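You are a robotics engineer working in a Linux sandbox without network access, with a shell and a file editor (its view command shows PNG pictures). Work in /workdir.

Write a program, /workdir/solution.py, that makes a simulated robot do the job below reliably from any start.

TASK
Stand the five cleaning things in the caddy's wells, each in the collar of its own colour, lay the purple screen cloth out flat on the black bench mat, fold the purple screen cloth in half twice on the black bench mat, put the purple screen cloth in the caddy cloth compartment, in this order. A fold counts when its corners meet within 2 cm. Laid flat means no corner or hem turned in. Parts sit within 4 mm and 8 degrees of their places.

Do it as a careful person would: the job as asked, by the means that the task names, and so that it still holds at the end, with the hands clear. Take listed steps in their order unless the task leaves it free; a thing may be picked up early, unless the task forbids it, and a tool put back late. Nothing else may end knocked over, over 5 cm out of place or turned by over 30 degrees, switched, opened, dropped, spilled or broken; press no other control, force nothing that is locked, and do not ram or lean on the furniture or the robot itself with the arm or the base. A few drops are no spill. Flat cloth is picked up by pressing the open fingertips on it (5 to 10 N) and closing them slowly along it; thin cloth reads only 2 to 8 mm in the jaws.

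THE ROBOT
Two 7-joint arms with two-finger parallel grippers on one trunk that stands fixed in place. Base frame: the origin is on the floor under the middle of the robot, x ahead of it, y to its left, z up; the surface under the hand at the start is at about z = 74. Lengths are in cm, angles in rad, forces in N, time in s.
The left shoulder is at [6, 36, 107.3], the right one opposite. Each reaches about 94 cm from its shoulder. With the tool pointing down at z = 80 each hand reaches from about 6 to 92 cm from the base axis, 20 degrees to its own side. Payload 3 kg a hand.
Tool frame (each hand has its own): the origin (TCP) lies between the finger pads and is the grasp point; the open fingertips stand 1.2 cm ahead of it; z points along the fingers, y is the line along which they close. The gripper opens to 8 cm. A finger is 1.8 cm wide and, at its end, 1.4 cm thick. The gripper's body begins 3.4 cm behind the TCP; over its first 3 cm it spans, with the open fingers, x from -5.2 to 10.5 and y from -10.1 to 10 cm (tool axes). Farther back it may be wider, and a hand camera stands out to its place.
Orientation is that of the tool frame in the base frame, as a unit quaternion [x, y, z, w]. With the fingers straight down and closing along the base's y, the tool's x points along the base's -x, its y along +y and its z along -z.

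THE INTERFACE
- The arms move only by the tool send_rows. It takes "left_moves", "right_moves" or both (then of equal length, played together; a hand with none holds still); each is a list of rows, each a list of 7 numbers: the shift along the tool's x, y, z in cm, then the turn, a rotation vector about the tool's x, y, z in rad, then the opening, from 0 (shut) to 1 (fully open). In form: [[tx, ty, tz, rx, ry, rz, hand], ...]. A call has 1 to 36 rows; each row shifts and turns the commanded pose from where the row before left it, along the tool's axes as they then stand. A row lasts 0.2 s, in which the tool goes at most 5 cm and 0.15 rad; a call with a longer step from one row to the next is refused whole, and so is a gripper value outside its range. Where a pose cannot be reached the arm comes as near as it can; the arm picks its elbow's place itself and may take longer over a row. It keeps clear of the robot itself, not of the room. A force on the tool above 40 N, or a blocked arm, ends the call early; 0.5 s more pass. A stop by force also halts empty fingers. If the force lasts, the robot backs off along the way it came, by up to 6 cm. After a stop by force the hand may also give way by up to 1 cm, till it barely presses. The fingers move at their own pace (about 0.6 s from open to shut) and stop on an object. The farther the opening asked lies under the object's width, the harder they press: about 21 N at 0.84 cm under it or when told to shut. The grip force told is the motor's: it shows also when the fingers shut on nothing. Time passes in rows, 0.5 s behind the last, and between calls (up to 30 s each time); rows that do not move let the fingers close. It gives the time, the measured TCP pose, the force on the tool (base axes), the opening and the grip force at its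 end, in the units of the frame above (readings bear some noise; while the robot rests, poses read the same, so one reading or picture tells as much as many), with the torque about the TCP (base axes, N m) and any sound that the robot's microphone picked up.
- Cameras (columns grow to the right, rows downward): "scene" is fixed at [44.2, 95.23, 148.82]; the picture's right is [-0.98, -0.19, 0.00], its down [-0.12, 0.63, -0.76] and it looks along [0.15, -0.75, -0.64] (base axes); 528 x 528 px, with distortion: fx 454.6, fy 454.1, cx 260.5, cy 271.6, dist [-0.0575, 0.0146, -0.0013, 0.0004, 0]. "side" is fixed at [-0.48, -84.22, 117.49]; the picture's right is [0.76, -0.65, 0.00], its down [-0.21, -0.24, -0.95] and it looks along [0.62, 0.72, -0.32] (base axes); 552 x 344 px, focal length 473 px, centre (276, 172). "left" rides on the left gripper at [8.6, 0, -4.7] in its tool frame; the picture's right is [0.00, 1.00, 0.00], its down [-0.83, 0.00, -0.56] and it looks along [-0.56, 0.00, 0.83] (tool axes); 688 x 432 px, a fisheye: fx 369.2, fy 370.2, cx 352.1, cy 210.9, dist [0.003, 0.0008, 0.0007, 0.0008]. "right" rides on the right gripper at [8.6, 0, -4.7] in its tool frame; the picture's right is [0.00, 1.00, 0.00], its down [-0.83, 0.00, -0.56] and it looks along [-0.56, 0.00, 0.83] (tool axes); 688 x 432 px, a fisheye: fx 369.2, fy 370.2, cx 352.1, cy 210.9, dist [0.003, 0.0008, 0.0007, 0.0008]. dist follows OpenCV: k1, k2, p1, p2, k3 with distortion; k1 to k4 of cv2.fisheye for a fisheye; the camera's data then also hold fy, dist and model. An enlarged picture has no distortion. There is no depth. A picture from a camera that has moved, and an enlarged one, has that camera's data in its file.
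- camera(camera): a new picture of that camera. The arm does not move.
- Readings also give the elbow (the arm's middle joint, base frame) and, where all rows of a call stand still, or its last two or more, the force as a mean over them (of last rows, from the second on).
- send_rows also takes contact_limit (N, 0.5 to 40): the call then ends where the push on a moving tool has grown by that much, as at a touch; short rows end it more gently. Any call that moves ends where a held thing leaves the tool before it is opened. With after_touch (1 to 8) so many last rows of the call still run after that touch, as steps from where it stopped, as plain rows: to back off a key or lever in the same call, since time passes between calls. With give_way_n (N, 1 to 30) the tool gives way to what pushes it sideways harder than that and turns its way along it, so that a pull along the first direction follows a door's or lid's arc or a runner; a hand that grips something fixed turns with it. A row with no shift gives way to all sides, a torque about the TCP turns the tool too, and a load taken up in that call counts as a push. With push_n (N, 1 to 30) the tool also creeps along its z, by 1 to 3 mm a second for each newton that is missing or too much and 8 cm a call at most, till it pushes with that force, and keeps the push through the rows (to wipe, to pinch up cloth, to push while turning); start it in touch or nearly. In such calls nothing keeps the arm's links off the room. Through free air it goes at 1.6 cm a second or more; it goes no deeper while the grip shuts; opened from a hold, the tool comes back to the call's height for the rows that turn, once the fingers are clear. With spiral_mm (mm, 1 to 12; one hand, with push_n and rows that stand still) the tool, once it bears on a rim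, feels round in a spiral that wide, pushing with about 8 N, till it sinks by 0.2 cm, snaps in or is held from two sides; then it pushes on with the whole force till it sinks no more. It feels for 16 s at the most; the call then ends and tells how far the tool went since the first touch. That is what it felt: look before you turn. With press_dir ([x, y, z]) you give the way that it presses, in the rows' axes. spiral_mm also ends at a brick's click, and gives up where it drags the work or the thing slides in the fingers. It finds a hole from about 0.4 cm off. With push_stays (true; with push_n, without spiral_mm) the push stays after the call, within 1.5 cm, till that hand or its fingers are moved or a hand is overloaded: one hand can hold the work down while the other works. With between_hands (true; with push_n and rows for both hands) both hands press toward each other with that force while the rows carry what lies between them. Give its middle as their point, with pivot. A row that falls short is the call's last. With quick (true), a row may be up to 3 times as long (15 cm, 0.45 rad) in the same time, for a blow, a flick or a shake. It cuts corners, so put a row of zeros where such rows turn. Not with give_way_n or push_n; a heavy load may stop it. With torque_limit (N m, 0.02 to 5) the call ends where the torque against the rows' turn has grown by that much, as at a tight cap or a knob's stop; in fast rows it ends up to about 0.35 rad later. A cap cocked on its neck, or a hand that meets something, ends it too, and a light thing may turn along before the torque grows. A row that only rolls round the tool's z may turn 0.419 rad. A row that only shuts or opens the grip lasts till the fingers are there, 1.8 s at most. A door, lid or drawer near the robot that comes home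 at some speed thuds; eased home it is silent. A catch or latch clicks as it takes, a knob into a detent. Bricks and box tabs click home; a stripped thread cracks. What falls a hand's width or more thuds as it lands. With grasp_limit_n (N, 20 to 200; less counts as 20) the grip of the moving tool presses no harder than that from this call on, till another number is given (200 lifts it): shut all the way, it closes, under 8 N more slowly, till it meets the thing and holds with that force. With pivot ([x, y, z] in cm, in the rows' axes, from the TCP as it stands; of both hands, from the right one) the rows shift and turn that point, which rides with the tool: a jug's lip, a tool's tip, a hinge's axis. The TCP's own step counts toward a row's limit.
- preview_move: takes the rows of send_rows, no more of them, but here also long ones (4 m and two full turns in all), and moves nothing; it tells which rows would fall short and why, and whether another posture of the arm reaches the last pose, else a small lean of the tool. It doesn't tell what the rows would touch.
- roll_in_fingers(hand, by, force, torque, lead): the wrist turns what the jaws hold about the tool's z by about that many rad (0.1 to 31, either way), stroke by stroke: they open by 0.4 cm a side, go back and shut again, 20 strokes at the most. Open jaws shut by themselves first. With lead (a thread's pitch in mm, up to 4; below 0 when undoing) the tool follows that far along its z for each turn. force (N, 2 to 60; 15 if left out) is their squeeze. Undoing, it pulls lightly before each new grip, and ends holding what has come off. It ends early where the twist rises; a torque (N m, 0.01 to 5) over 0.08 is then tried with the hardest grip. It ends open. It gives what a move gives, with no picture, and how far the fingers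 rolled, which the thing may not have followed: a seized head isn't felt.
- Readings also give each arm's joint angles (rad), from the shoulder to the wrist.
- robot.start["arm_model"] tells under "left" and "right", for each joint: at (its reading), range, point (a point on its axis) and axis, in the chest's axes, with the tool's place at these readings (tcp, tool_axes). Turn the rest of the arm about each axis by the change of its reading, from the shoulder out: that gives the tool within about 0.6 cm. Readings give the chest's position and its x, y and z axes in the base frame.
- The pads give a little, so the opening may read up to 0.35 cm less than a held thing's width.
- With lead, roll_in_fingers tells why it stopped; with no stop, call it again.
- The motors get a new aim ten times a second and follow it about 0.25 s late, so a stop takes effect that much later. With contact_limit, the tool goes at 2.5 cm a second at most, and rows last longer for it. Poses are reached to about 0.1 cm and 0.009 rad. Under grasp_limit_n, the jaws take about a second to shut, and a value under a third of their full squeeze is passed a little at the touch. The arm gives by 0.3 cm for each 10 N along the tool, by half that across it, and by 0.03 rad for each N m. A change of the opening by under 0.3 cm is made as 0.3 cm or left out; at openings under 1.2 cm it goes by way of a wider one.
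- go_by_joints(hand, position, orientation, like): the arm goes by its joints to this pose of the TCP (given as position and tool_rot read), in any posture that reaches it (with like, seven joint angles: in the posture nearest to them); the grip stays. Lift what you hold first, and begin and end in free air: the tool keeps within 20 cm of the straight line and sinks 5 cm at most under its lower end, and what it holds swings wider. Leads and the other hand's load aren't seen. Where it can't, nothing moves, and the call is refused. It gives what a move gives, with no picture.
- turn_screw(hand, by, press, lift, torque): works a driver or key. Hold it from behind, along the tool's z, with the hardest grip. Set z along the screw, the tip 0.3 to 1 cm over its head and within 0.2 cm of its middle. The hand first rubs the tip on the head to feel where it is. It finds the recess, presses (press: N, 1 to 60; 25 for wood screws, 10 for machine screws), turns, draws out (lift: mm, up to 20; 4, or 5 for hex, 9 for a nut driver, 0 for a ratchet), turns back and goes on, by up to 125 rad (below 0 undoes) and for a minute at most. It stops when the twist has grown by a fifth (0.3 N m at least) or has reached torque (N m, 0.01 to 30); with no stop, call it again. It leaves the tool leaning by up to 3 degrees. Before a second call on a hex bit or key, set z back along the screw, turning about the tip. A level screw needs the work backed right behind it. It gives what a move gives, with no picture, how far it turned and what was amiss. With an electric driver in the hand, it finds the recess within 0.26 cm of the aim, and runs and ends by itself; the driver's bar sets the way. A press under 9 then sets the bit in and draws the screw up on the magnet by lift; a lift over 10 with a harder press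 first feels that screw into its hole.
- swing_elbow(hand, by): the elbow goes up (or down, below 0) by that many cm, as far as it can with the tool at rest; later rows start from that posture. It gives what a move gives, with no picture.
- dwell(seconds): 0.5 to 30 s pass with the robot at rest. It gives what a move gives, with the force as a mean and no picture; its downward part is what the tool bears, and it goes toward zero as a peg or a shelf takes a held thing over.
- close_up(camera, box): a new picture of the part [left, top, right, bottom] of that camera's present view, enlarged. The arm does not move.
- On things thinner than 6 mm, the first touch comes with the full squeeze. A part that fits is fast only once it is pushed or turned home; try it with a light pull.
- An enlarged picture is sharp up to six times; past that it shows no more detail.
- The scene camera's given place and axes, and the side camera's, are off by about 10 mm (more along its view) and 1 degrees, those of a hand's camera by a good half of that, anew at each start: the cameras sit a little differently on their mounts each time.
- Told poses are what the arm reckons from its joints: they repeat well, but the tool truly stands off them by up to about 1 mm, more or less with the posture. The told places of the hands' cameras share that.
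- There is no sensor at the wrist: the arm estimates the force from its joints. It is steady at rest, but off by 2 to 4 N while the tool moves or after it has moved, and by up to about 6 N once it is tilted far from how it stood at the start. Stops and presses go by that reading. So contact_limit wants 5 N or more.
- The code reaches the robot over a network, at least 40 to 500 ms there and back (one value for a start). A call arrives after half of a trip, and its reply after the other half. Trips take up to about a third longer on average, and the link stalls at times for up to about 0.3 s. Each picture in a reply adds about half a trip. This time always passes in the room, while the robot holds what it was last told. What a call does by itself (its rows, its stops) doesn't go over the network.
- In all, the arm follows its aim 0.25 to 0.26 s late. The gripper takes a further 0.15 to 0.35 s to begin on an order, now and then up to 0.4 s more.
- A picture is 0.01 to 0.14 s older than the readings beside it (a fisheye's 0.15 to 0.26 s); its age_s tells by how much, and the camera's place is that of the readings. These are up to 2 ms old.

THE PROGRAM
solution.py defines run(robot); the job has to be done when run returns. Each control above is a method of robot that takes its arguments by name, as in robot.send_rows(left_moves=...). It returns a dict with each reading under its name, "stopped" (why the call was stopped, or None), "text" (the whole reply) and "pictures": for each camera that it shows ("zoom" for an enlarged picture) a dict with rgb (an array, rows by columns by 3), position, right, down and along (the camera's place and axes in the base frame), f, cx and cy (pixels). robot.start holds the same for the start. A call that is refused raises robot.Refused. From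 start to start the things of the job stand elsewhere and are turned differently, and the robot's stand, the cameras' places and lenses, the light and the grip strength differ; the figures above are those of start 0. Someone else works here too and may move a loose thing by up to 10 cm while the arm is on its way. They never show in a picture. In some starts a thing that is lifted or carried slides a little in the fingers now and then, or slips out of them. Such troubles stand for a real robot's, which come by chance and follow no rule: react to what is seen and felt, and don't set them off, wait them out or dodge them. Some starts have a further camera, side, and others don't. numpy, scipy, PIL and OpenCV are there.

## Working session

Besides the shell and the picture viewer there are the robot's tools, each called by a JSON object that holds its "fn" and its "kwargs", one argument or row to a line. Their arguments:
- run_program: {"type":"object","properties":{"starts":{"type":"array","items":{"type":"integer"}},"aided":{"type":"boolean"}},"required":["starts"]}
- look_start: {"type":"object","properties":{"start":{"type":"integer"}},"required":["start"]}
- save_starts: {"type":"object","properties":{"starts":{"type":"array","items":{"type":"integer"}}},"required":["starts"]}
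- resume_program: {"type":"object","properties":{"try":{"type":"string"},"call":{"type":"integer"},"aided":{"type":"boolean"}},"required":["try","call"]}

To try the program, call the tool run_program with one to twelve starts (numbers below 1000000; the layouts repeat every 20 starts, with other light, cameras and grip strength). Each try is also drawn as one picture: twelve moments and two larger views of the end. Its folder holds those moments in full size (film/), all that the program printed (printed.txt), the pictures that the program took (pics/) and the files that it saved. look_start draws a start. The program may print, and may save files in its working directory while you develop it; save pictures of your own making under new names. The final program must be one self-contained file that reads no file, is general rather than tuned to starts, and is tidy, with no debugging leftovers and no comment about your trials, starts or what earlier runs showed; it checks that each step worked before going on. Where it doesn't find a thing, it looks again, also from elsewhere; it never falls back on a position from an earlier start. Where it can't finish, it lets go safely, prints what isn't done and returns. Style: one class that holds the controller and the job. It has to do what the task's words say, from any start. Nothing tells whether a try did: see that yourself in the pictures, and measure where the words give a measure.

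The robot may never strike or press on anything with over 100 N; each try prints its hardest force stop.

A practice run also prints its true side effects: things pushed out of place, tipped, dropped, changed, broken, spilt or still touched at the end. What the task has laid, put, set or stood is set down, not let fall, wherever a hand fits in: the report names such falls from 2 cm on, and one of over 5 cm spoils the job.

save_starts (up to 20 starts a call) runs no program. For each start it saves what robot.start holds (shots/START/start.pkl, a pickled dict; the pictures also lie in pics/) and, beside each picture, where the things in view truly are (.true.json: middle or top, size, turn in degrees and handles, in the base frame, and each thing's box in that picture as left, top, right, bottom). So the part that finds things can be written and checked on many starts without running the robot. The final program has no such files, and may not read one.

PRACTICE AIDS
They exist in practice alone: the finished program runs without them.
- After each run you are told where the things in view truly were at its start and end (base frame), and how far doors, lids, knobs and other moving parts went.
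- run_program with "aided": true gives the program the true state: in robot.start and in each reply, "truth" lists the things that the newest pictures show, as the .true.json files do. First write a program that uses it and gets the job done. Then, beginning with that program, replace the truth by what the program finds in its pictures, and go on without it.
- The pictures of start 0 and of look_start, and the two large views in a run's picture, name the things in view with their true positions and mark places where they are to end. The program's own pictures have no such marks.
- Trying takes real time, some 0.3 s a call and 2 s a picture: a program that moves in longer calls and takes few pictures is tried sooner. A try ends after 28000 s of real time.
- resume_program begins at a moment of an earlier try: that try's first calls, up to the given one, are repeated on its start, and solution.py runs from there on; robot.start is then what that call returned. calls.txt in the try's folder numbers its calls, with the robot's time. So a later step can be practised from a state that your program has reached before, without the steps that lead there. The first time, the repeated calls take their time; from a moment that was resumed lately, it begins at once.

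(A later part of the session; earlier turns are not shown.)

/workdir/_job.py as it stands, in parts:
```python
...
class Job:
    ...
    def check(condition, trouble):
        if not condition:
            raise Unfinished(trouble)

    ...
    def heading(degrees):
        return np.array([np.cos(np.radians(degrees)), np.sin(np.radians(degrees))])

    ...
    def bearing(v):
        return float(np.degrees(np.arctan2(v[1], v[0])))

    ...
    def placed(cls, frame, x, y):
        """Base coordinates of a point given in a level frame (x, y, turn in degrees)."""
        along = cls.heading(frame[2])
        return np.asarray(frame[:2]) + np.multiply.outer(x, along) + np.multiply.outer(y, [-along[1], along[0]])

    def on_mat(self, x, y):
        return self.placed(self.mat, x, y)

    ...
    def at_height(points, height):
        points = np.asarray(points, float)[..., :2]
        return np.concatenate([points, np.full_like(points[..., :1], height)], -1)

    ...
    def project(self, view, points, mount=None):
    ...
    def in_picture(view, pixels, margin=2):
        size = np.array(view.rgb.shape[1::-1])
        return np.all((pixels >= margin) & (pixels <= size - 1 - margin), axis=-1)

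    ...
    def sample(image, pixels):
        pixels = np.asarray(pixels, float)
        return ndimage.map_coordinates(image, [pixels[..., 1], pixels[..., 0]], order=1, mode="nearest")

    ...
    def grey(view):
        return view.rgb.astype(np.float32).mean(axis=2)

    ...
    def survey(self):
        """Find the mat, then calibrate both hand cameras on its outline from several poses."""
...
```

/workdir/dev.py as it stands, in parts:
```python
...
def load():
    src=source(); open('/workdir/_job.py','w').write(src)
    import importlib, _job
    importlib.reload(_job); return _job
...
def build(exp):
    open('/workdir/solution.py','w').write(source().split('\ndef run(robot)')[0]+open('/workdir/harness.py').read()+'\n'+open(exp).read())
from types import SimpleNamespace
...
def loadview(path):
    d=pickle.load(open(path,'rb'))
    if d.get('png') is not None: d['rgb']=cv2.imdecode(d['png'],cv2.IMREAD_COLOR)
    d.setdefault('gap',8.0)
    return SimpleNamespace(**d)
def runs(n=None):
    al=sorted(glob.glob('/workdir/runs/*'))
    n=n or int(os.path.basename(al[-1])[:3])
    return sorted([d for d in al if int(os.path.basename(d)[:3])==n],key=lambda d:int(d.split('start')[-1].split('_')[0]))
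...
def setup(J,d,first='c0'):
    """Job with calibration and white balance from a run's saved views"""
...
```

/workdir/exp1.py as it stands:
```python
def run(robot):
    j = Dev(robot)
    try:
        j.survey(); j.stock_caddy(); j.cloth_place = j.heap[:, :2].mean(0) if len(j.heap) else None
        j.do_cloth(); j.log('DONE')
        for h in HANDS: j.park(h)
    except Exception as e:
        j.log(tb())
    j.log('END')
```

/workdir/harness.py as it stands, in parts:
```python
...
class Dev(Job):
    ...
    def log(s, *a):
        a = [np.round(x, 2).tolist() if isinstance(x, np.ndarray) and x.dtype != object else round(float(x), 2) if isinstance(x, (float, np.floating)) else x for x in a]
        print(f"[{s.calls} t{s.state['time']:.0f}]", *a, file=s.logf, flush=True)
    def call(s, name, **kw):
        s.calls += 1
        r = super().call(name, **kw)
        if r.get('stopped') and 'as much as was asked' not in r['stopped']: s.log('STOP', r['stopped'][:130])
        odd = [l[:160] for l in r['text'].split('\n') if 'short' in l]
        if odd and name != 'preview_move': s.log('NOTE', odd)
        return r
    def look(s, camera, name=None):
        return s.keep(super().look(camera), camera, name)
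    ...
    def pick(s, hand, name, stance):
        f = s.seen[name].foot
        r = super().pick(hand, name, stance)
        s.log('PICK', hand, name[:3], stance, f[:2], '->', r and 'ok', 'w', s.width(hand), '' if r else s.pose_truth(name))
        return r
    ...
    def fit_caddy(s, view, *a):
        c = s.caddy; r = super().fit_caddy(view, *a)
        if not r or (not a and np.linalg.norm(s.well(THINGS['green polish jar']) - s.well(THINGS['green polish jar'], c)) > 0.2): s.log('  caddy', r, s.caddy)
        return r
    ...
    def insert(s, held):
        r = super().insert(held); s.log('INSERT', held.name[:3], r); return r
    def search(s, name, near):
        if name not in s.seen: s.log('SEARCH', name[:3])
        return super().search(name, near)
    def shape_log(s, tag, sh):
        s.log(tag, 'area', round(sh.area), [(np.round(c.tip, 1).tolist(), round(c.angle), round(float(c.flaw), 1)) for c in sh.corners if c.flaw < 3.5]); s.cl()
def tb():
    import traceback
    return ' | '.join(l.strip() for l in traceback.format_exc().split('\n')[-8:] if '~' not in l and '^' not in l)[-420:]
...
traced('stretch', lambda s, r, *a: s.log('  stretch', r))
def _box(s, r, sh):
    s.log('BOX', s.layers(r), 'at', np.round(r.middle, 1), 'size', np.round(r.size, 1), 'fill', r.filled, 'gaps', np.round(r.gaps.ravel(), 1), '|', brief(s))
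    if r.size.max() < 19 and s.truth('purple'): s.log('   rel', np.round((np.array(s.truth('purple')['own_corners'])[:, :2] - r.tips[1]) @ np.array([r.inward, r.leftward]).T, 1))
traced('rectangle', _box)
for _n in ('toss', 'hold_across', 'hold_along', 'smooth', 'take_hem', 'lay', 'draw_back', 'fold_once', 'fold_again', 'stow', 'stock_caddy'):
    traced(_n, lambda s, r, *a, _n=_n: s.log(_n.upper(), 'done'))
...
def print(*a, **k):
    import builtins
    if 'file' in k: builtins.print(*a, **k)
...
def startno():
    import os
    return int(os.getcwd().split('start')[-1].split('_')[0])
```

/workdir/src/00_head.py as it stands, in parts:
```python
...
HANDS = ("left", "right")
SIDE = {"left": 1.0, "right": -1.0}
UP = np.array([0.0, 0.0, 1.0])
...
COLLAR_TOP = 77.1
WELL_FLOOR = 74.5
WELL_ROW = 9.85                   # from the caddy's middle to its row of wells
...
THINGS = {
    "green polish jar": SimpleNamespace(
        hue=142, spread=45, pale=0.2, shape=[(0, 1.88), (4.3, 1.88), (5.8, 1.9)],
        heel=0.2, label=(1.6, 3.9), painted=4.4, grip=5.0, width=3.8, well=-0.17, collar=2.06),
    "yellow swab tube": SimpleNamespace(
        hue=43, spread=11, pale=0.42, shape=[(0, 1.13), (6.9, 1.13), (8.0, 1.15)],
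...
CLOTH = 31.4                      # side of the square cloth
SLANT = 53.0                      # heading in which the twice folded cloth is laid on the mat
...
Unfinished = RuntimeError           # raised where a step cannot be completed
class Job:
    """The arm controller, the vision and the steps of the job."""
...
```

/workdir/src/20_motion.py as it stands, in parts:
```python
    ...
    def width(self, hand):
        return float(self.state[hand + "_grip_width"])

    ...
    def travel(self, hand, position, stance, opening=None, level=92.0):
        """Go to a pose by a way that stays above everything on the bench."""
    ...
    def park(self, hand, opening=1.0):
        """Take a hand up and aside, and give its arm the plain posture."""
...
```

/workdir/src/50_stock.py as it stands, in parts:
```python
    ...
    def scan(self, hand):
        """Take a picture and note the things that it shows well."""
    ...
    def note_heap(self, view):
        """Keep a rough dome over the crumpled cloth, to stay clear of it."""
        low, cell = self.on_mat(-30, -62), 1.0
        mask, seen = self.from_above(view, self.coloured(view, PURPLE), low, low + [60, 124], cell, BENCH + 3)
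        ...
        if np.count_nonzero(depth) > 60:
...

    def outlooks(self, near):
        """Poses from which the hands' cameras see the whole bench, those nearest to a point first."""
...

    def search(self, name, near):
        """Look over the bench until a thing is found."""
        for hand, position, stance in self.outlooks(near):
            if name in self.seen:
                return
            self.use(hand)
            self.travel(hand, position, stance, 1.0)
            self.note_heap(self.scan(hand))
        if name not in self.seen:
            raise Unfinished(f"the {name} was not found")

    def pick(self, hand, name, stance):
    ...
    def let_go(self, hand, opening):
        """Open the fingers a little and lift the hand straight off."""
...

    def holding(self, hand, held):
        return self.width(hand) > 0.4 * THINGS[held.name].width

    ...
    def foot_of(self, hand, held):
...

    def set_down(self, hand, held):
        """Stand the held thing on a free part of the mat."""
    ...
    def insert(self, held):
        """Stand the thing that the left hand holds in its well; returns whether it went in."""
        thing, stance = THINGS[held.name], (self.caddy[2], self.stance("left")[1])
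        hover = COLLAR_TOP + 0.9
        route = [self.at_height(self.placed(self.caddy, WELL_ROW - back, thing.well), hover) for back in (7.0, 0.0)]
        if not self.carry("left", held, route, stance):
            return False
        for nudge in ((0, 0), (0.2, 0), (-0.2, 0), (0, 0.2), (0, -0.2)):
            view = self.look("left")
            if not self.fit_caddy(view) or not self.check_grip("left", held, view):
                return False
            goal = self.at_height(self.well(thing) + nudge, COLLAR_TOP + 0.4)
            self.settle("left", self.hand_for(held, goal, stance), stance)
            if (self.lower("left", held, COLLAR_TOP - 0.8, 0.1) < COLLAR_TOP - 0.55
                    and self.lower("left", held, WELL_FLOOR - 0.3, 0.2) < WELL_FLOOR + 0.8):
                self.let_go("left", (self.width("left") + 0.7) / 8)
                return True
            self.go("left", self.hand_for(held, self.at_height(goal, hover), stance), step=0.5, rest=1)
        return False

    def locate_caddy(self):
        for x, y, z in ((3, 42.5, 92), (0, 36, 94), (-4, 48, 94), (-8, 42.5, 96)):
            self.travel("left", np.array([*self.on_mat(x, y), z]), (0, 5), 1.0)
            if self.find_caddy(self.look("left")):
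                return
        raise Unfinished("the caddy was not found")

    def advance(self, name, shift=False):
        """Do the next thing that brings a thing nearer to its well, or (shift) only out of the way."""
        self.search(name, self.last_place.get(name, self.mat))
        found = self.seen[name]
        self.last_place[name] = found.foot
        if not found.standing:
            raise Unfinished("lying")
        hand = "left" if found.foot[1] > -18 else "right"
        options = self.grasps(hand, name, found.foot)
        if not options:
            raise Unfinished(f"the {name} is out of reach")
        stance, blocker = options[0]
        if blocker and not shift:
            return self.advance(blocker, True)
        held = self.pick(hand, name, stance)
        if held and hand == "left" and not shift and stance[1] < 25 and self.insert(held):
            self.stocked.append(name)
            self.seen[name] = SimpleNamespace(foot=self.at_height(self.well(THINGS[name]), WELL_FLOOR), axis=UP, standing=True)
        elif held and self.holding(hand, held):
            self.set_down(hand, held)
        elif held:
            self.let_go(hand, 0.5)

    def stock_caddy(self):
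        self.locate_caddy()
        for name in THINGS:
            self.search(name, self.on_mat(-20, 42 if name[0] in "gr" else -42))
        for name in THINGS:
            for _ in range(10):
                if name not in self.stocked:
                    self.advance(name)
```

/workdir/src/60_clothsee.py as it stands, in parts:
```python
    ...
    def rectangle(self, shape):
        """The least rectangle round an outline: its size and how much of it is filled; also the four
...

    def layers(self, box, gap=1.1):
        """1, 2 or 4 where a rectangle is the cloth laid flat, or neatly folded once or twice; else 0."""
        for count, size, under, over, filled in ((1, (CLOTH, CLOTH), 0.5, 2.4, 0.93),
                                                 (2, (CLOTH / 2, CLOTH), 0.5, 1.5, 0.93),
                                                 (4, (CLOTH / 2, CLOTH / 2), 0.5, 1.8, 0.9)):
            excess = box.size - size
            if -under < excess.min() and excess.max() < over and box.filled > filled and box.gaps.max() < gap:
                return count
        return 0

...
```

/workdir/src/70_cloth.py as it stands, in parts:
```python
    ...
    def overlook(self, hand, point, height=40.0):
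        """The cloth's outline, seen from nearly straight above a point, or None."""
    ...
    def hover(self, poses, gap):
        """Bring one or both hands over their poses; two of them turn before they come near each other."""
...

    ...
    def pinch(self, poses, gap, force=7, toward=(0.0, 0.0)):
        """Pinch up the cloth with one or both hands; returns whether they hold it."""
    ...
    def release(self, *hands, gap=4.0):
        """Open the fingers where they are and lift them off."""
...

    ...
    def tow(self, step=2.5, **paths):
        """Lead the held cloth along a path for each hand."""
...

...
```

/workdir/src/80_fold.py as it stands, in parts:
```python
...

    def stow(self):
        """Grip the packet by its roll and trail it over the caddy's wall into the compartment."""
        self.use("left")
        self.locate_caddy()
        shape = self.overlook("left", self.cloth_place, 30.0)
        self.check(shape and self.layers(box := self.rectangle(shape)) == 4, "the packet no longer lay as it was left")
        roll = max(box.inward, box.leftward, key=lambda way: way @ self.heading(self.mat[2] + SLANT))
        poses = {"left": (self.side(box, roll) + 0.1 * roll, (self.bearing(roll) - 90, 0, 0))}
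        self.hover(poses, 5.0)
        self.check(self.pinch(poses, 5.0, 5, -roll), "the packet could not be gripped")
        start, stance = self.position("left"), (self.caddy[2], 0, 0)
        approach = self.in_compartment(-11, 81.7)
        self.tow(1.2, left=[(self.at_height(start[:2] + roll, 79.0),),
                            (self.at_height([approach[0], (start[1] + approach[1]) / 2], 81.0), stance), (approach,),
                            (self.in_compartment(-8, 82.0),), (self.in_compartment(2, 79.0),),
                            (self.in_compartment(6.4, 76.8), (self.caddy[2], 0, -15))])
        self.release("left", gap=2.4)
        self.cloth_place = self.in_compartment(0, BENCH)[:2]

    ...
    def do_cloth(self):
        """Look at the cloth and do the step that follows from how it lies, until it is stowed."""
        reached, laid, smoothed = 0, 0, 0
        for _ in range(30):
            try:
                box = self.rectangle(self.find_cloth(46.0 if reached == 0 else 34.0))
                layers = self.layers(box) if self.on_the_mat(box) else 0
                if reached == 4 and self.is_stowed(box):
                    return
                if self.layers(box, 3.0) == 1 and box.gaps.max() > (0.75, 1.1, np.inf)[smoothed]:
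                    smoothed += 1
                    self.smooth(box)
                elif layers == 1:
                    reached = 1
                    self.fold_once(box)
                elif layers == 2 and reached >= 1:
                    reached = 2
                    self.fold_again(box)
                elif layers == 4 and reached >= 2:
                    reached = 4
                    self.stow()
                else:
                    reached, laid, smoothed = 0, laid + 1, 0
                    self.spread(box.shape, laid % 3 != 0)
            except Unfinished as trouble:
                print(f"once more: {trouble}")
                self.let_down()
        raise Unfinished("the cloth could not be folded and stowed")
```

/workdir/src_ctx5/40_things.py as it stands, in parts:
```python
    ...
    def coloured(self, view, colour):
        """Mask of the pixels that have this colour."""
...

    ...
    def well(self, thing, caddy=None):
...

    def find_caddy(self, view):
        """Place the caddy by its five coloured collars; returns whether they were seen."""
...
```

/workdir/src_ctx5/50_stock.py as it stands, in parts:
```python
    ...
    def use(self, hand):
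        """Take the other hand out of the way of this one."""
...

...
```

View /workdir/v/a.png

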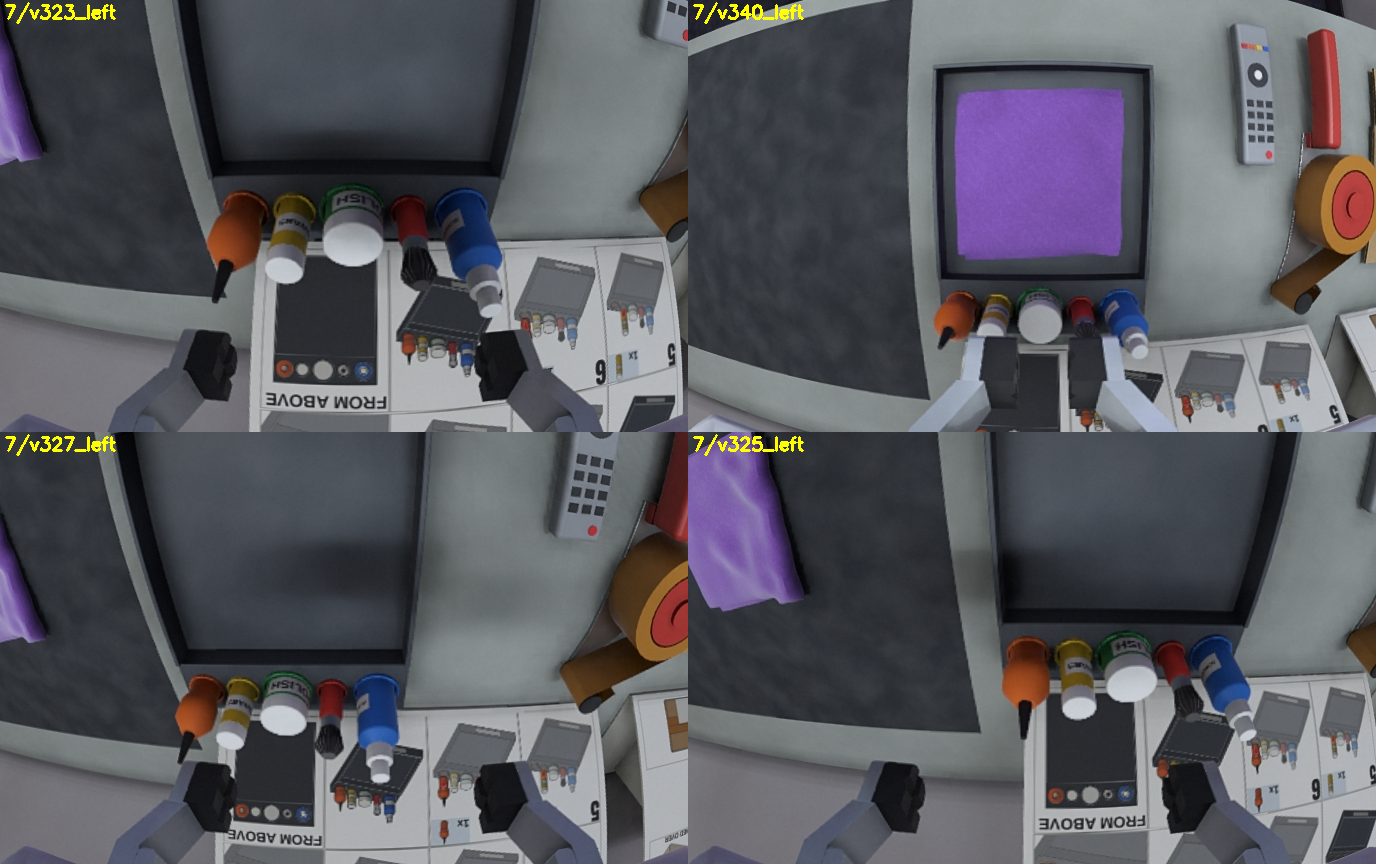

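```bash
cd /workdir && cp -r src src_ctx6 && python3 - <<'E'
import re
p='src/40_things.py'; s=open(p).read()
s+='''
    def seated(self, view, thing):
        """Whether the mouth of a thing's well is filled by its colour or by its light label."""
        span = np.linspace(-0.45, 0.45, 7) * thing.collar
        mouth, deck = (self.project(view, self.at_height(self.placed(self.caddy, *np.meshgrid(x, thing.well + span)), COLLAR_TOP))
                       for x in (WELL_ROW + span, [WELL_ROW - 2.5]))
        light = [np.mean(self.sample(self.grey(view), pixels)) for pixels in (mouth, deck)]
        self.dbg = (round(float(np.mean(self.sample(self.coloured(view, thing), mouth))), 2), round(float(light[0] / light[1]), 2))
        return np.mean(self.sample(self.coloured(view, thing), mouth)) > 0.5 or light[0] > 1.2 * light[1]
'''
open(p,'w').write(s)
E
cat > t1.py <<'E'
import dev, glob, numpy as np
J=dev.load()
for d in dev.runs(40)+dev.runs(11)[:6]:
    j=dev.setup(J,d)
    if j.caddy is None: continue
    print(d)
    for f in sorted(glob.glob(d+'/v*_left.pkl')):
        v=dev.loadview(f)
        px=j.project(v,j.at_height(np.array([j.well(t) for t in J.THINGS.values()]),77.1))
        if j.in_picture(v,px,10).all() and np.linalg.norm(v.origin[:2]-j.caddy[:2])<14 and v.state['left_grip_width']>7 or (j.in_picture(v,px,10).all() and 'v340' in f):
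            out=[]
            for t in J.THINGS.values():
                r=j.seated(v,t); out.append((int(r),*j.dbg))
            print('  ',f[-13:-9],out)
E
python3 t1.py
```

```text
/workdir/runs/040_start1
   v017 [(0, 0.0, 0.9), (0, 0.0, 0.32), (0, 0.0, 0.29), (0, 0.0, 0.24), (0, 0.0, 0.31)]
   v364 [(1, 0.0, 2.27), (1, 0.94, 1.3), (1, 1.0, 0.83), (1, 1.0, 0.64), (1, 0.96, 0.68)]
   v366 [(1, 0.2, 1.6), (1, 0.88, 1.15), (1, 1.0, 0.76), (1, 1.0, 0.71), (1, 0.96, 0.74)]
/workdir/runs/040_start3
   v017 [(0, 0.0, 0.71), (0, 0.0, 0.29), (0, 0.02, 0.3), (0, 0.0, 0.24), (0, 0.0, 0.33)]
/workdir/runs/040_start7
   v017 [(0, 0.0, 0.74), (0, 0.0, 0.26), (0, 0.02, 0.21), (0, 0.0, 0.2), (0, 0.0, 0.25)]
   v323 [(1, 0.04, 2.31), (1, 0.78, 1.29), (1, 1.0, 0.72), (1, 1.0, 0.49), (1, 0.71, 0.89)]
   v325 [(1, 0.02, 1.82), (1, 0.76, 1.26), (1, 1.0, 0.75), (1, 1.0, 0.61), (1, 0.63, 1.06)]
   v327 [(1, 0.0, 1.47), (1, 0.94, 0.91), (1, 1.0, 0.67), (1, 1.0, 0.48), (1, 0.94, 0.96)]
   v340 [(1, 0.0, 2.89), (1, 0.29, 1.25), (1, 1.0, 0.68), (1, 0.51, 0.77), (1, 0.71, 0.96)]
/workdir/runs/040_start9
   v017 [(0, 0.0, 0.79), (0, 0.02, 0.25), (0, 0.02, 0.23), (0, 0.02, 0.19), (0, 0.0, 0.27)]
/workdir/runs/011_start1
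   v017 [(0, 0.0, 0.85), (0, 0.02, 0.31), (0, 0.04, 0.26), (0, 0.02, 0.23), (0, 0.0, 0.33)]
/workdir/runs/011_start2
   v017 [(0, 0.0, 0.83), (0, 0.0, 0.28), (0, 0.02, 0.23), (0, 0.0, 0.21), (0, 0.0, 0.28)]
/workdir/runs/011_start4
   v017 [(0, 0.0, 0.75), (0, 0.0, 0.32), (0, 0.02, 0.24), (0, 0.0, 0.24), (0, 0.0, 0.32)]
/workdir/runs/011_start5
   v017 [(0, 0.0, 1.04), (0, 0.0, 0.36), (0, 0.02, 0.25), (0, 0.0, 0.25), (0, 0.0, 0.29)]
/workdir/runs/011_start7
   v017 [(0, 0.0, 0.79), (0, 0.0, 0.24), (0, 0.0, 0.21), (0, 0.0, 0.18), (0, 0.0, 0.28)]
/workdir/runs/011_start8
   v017 [(0, 0.0, 0.79), (0, 0.0, 0.28), (0, 0.02, 0.26), (0, 0.0, 0.22), (0, 0.0, 0.26)]
```

```bash
cd /workdir && python3 - <<'E'
import re
def sub(p,a,b):
    s=open(p).read(); assert s.count(a)==1,(p,a,s.count(a)); open(p,'w').write(s.replace(a,b))
p='src/40_things.py'; s=open(p).read()
s=s[:s.index("        self.dbg")]+'''        return np.mean(self.sample(self.coloured(view, thing), mouth)) + light[0] / light[1] > 0.6 * thing.collar
'''
open(p,'w').write(s)
p='src/50_stock.py'
sub(p,'''    def search(self, name, near):
        """Look over the bench until a thing is found."""
        for hand, position, stance in self.outlooks(near):
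            if name in self.seen:
                return
            self.use(hand)
            self.travel(hand, position, stance, 1.0)
            self.note_heap(self.scan(hand))
        if name not in self.seen:
            raise Unfinished(f"the {name} was not found")
''','''    def look_out(self, hand, position, stance):
        self.use(hand)
        self.travel(hand, position, stance, 1.0)
        self.note_heap(self.scan(hand))

    def search(self, name, near):
        """Look over the bench until a thing is found."""
        for outlook in self.outlooks(near):
            if name not in self.seen:
                self.look_out(*outlook)
        self.check(name in self.seen, f"the {name} was not found")
''')
sub(p,'''                self.let_go("left", (self.width("left") + 0.7) / 8)
                return True
''','''                self.let_go("left", (self.width("left") + 0.7) / 8)
                return self.seated(self.look("left"), thing)
''')
sub(p,'''    def locate_caddy(self):
        for x, y, z in ((3, 42.5, 92), (0, 36, 94), (-4, 48, 94), (-8, 42.5, 96)):
            self.travel("left", np.array([*self.on_mat(x, y), z]), (0, 5), 1.0)
            if self.find_caddy(self.look("left")):
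                return
        raise Unfinished("the caddy was not found")
''','''    def locate_caddy(self):
        """Find the caddy beside the mat and note which things stand in their wells."""
        self.use("left")
        for x, y, z in ((3, 42.5, 92), (0, 36, 94), (-4, 48, 94), (-8, 42.5, 96)):
            self.travel("left", np.array([*self.on_mat(x, y), z]), (0, 5), 1.0)
            view = self.look("left")
            if (self.caddy is not None and self.fit_caddy(view)) or self.find_caddy(view):
                break
        else:
            raise Unfinished("the caddy was not found")
        for name in list(self.stocked):
            self.seen[name].foot = self.at_height(self.well(THINGS[name]), WELL_FLOOR)
            if not self.seated(view, THINGS[name]):
                self.stocked.remove(name)
                del self.seen[name]
''')
s=open(p).read()
s=s[:s.index("        held = self.pick(hand, name, stance)\n        if held and")]+'''        held = self.pick(hand, name, stance)
        if not held:
            return
        direct = hand == "left" and not shift and stance[1] < 25
        if direct and self.insert(held):
            self.stocked.append(name)
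            self.seen[name] = SimpleNamespace(foot=self.at_height(self.well(THINGS[name]), WELL_FLOOR), axis=UP, standing=True)
            return
        if self.holding(hand, held):
            self.set_down(hand, held)
        else:
            self.last_place[name] = self.foot_of(hand, held)
            self.let_go(hand, 0.5)
        if direct:
            self.locate_caddy()

    def stock_caddy(self):
        self.locate_caddy()
        for side in SIDE.values():
            self.look_out(*self.outlooks(self.on_mat(-20, 42 * side))[0])
        for name in THINGS:
            self.search(name, self.mat)
        for _ in range(30):
            missing = [name for name in THINGS if name not in self.stocked]
            if not missing:
                return
            self.advance(missing[0])
        raise Unfinished("not all things could be stood in their wells")
'''
open(p,'w').write(s)
sub(p,'''        return self.width(hand) > 0.4 * THINGS[held.name].width''','''        return self.opening[hand] == 0 and self.width(hand) > 0.4 * THINGS[held.name].width''')
p='src/60_clothsee.py'
sub(p,'''    def layers(self, box, gap=1.1):''','''    def layers(self, box, slack=0.0):''')
sub(p,'''        for count, size, under, over, filled in ((1, (CLOTH, CLOTH), 0.5, 2.4, 0.93),
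                                                 (2, (CLOTH / 2, CLOTH), 0.5, 1.5, 0.93),
                                                 (4, (CLOTH / 2, CLOTH / 2), 0.5, 1.8, 0.9)):
            excess = box.size - size
            if -under < excess.min() and excess.max() < over and box.filled > filled and box.gaps.max() < gap:''','''        for count, size, over, filled, gap in ((1, (CLOTH, CLOTH), 2.4, 0.93, 1.1),
                                               (2, (CLOTH / 2, CLOTH), 1.5, 0.93, 1.2),
                                               (4, (CLOTH / 2, CLOTH / 2), 2.3, 0.88, 1.8)):
            excess = box.size - size
            if -0.5 < excess.min() and excess.max() < over and box.filled > filled and box.gaps.max() < gap + slack:''')
p='src/80_fold.py'
s=open(p).read()
a=s.index("    def stow(self):"); b=s.index("        start, stance = self.position(\"left\"), (self.caddy[2], 0, 0)")
s=s[:a]+'''    def grip_roll(self, box):
        """Grip the packet by the middle of its roll; returns the way that the roll faces."""
        roll = max(box.inward, box.leftward, key=lambda way: way @ self.heading(self.mat[2] + SLANT))
        poses = {"left": (self.side(box, roll) + 0.1 * roll, (self.bearing(roll) - 90, 0, 0))}
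        self.use("left")
        self.hover(poses, 5.0)
        self.check(self.pinch(poses, 5.0, 5, -roll), "the packet could not be gripped")
        return roll

    def square_up(self, box):
        """Trail the packet a little way by its roll, which draws its corners together."""
        roll = self.grip_roll(box)
        start, yaw = self.position("left")[:2], self.stance("left")[0]
        self.tow(1.2, left=[(self.at_height(start + roll, 79.0),), (self.at_height(start + 1.5 * roll, self.RISE),),
                            (self.at_height(start + 4 * roll, 79.0),), (self.at_height(start + 7 * roll, 76.4), (yaw, 0, -15))])
        self.release("left", gap=2.4)
        self.cloth_place = start - roll

    RISE = 81.5

    def stow(self):
        """Trail the packet by its roll over the caddy's wall into the compartment."""
        self.locate_caddy()
        shape = self.overlook("left", self.cloth_place, 30.0)
        self.check(shape and self.layers(self.rectangle(shape)) == 4, "the packet no longer lay as it was left")
        roll = self.grip_roll(self.rectangle(shape))
'''+s[b:]
s=s.replace('''self.layers(box, 3.0) == 1''','''self.layers(box, 2.0) == 1''')
s=s.replace('''                elif layers == 4 and reached >= 2:
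                    reached = 4
''','''                elif layers == 4 and reached == 2:
                    reached = 3
                    self.square_up(box)
                elif layers == 4 and reached >= 3:
                    reached = 4
''')
open(p,'w').write(s)
open('src/90_run.py','w').write('''
    # ------------------------------------------------------------------ the job

    def work(self):
        self.survey()
        self.stock_caddy()
        self.cloth_place = self.heap[:, :2].mean(0) if len(self.heap) else None
        self.do_cloth()
        self.locate_caddy()
        for hand in HANDS:
            self.park(hand)


def run(robot):
    Job(robot).work()
''')
s=open('harness.py').read()
s=s.replace("'fold_again', 'stow', 'stock_caddy'","'fold_again', 'square_up', 'stow', 'stock_caddy'")
s=s.replace('''        s.calls += 1
''','''        s.calls += 1
        if s.state['time'] > getattr(s, 'cap', 1250): raise KeyError('time cap')
''')
s=s.replace('''def _box(s, r, sh):
''','''def _box(s, r, sh):
    if sh is getattr(s, 'lastshape', None): return
    s.lastshape = sh
''')
s=s.replace('''        r = super().insert(held); s.log('INSERT', held.name[:3], r); return r''','''        r = super().insert(held); s.log('INSERT', held.name[:3], r); return r
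    def seated(s, view, thing):
        r = super().seated(view, thing)
        if not r: s.log('NOT SEATED', thing.hue)
        return r''')
open('harness.py','w').write(s)
open('exp1.py','w').write('''def run(robot):
    j = Dev(robot); n = startno()
    j.RUCK = (2.0, 2.4, 2.8)[n % 3]; j.LEAN = (15, 0)[n // 3 % 2]; j.log('RUCK', j.RUCK, 'LEAN', j.LEAN)
    try:
        j.work(); j.log('DONE')
    except Exception as e:
        j.log(tb())
    j.log('END')
''')
E
python3 dev.py exp1.py && python3 -c "import solution"
```

```text
(no output)
```

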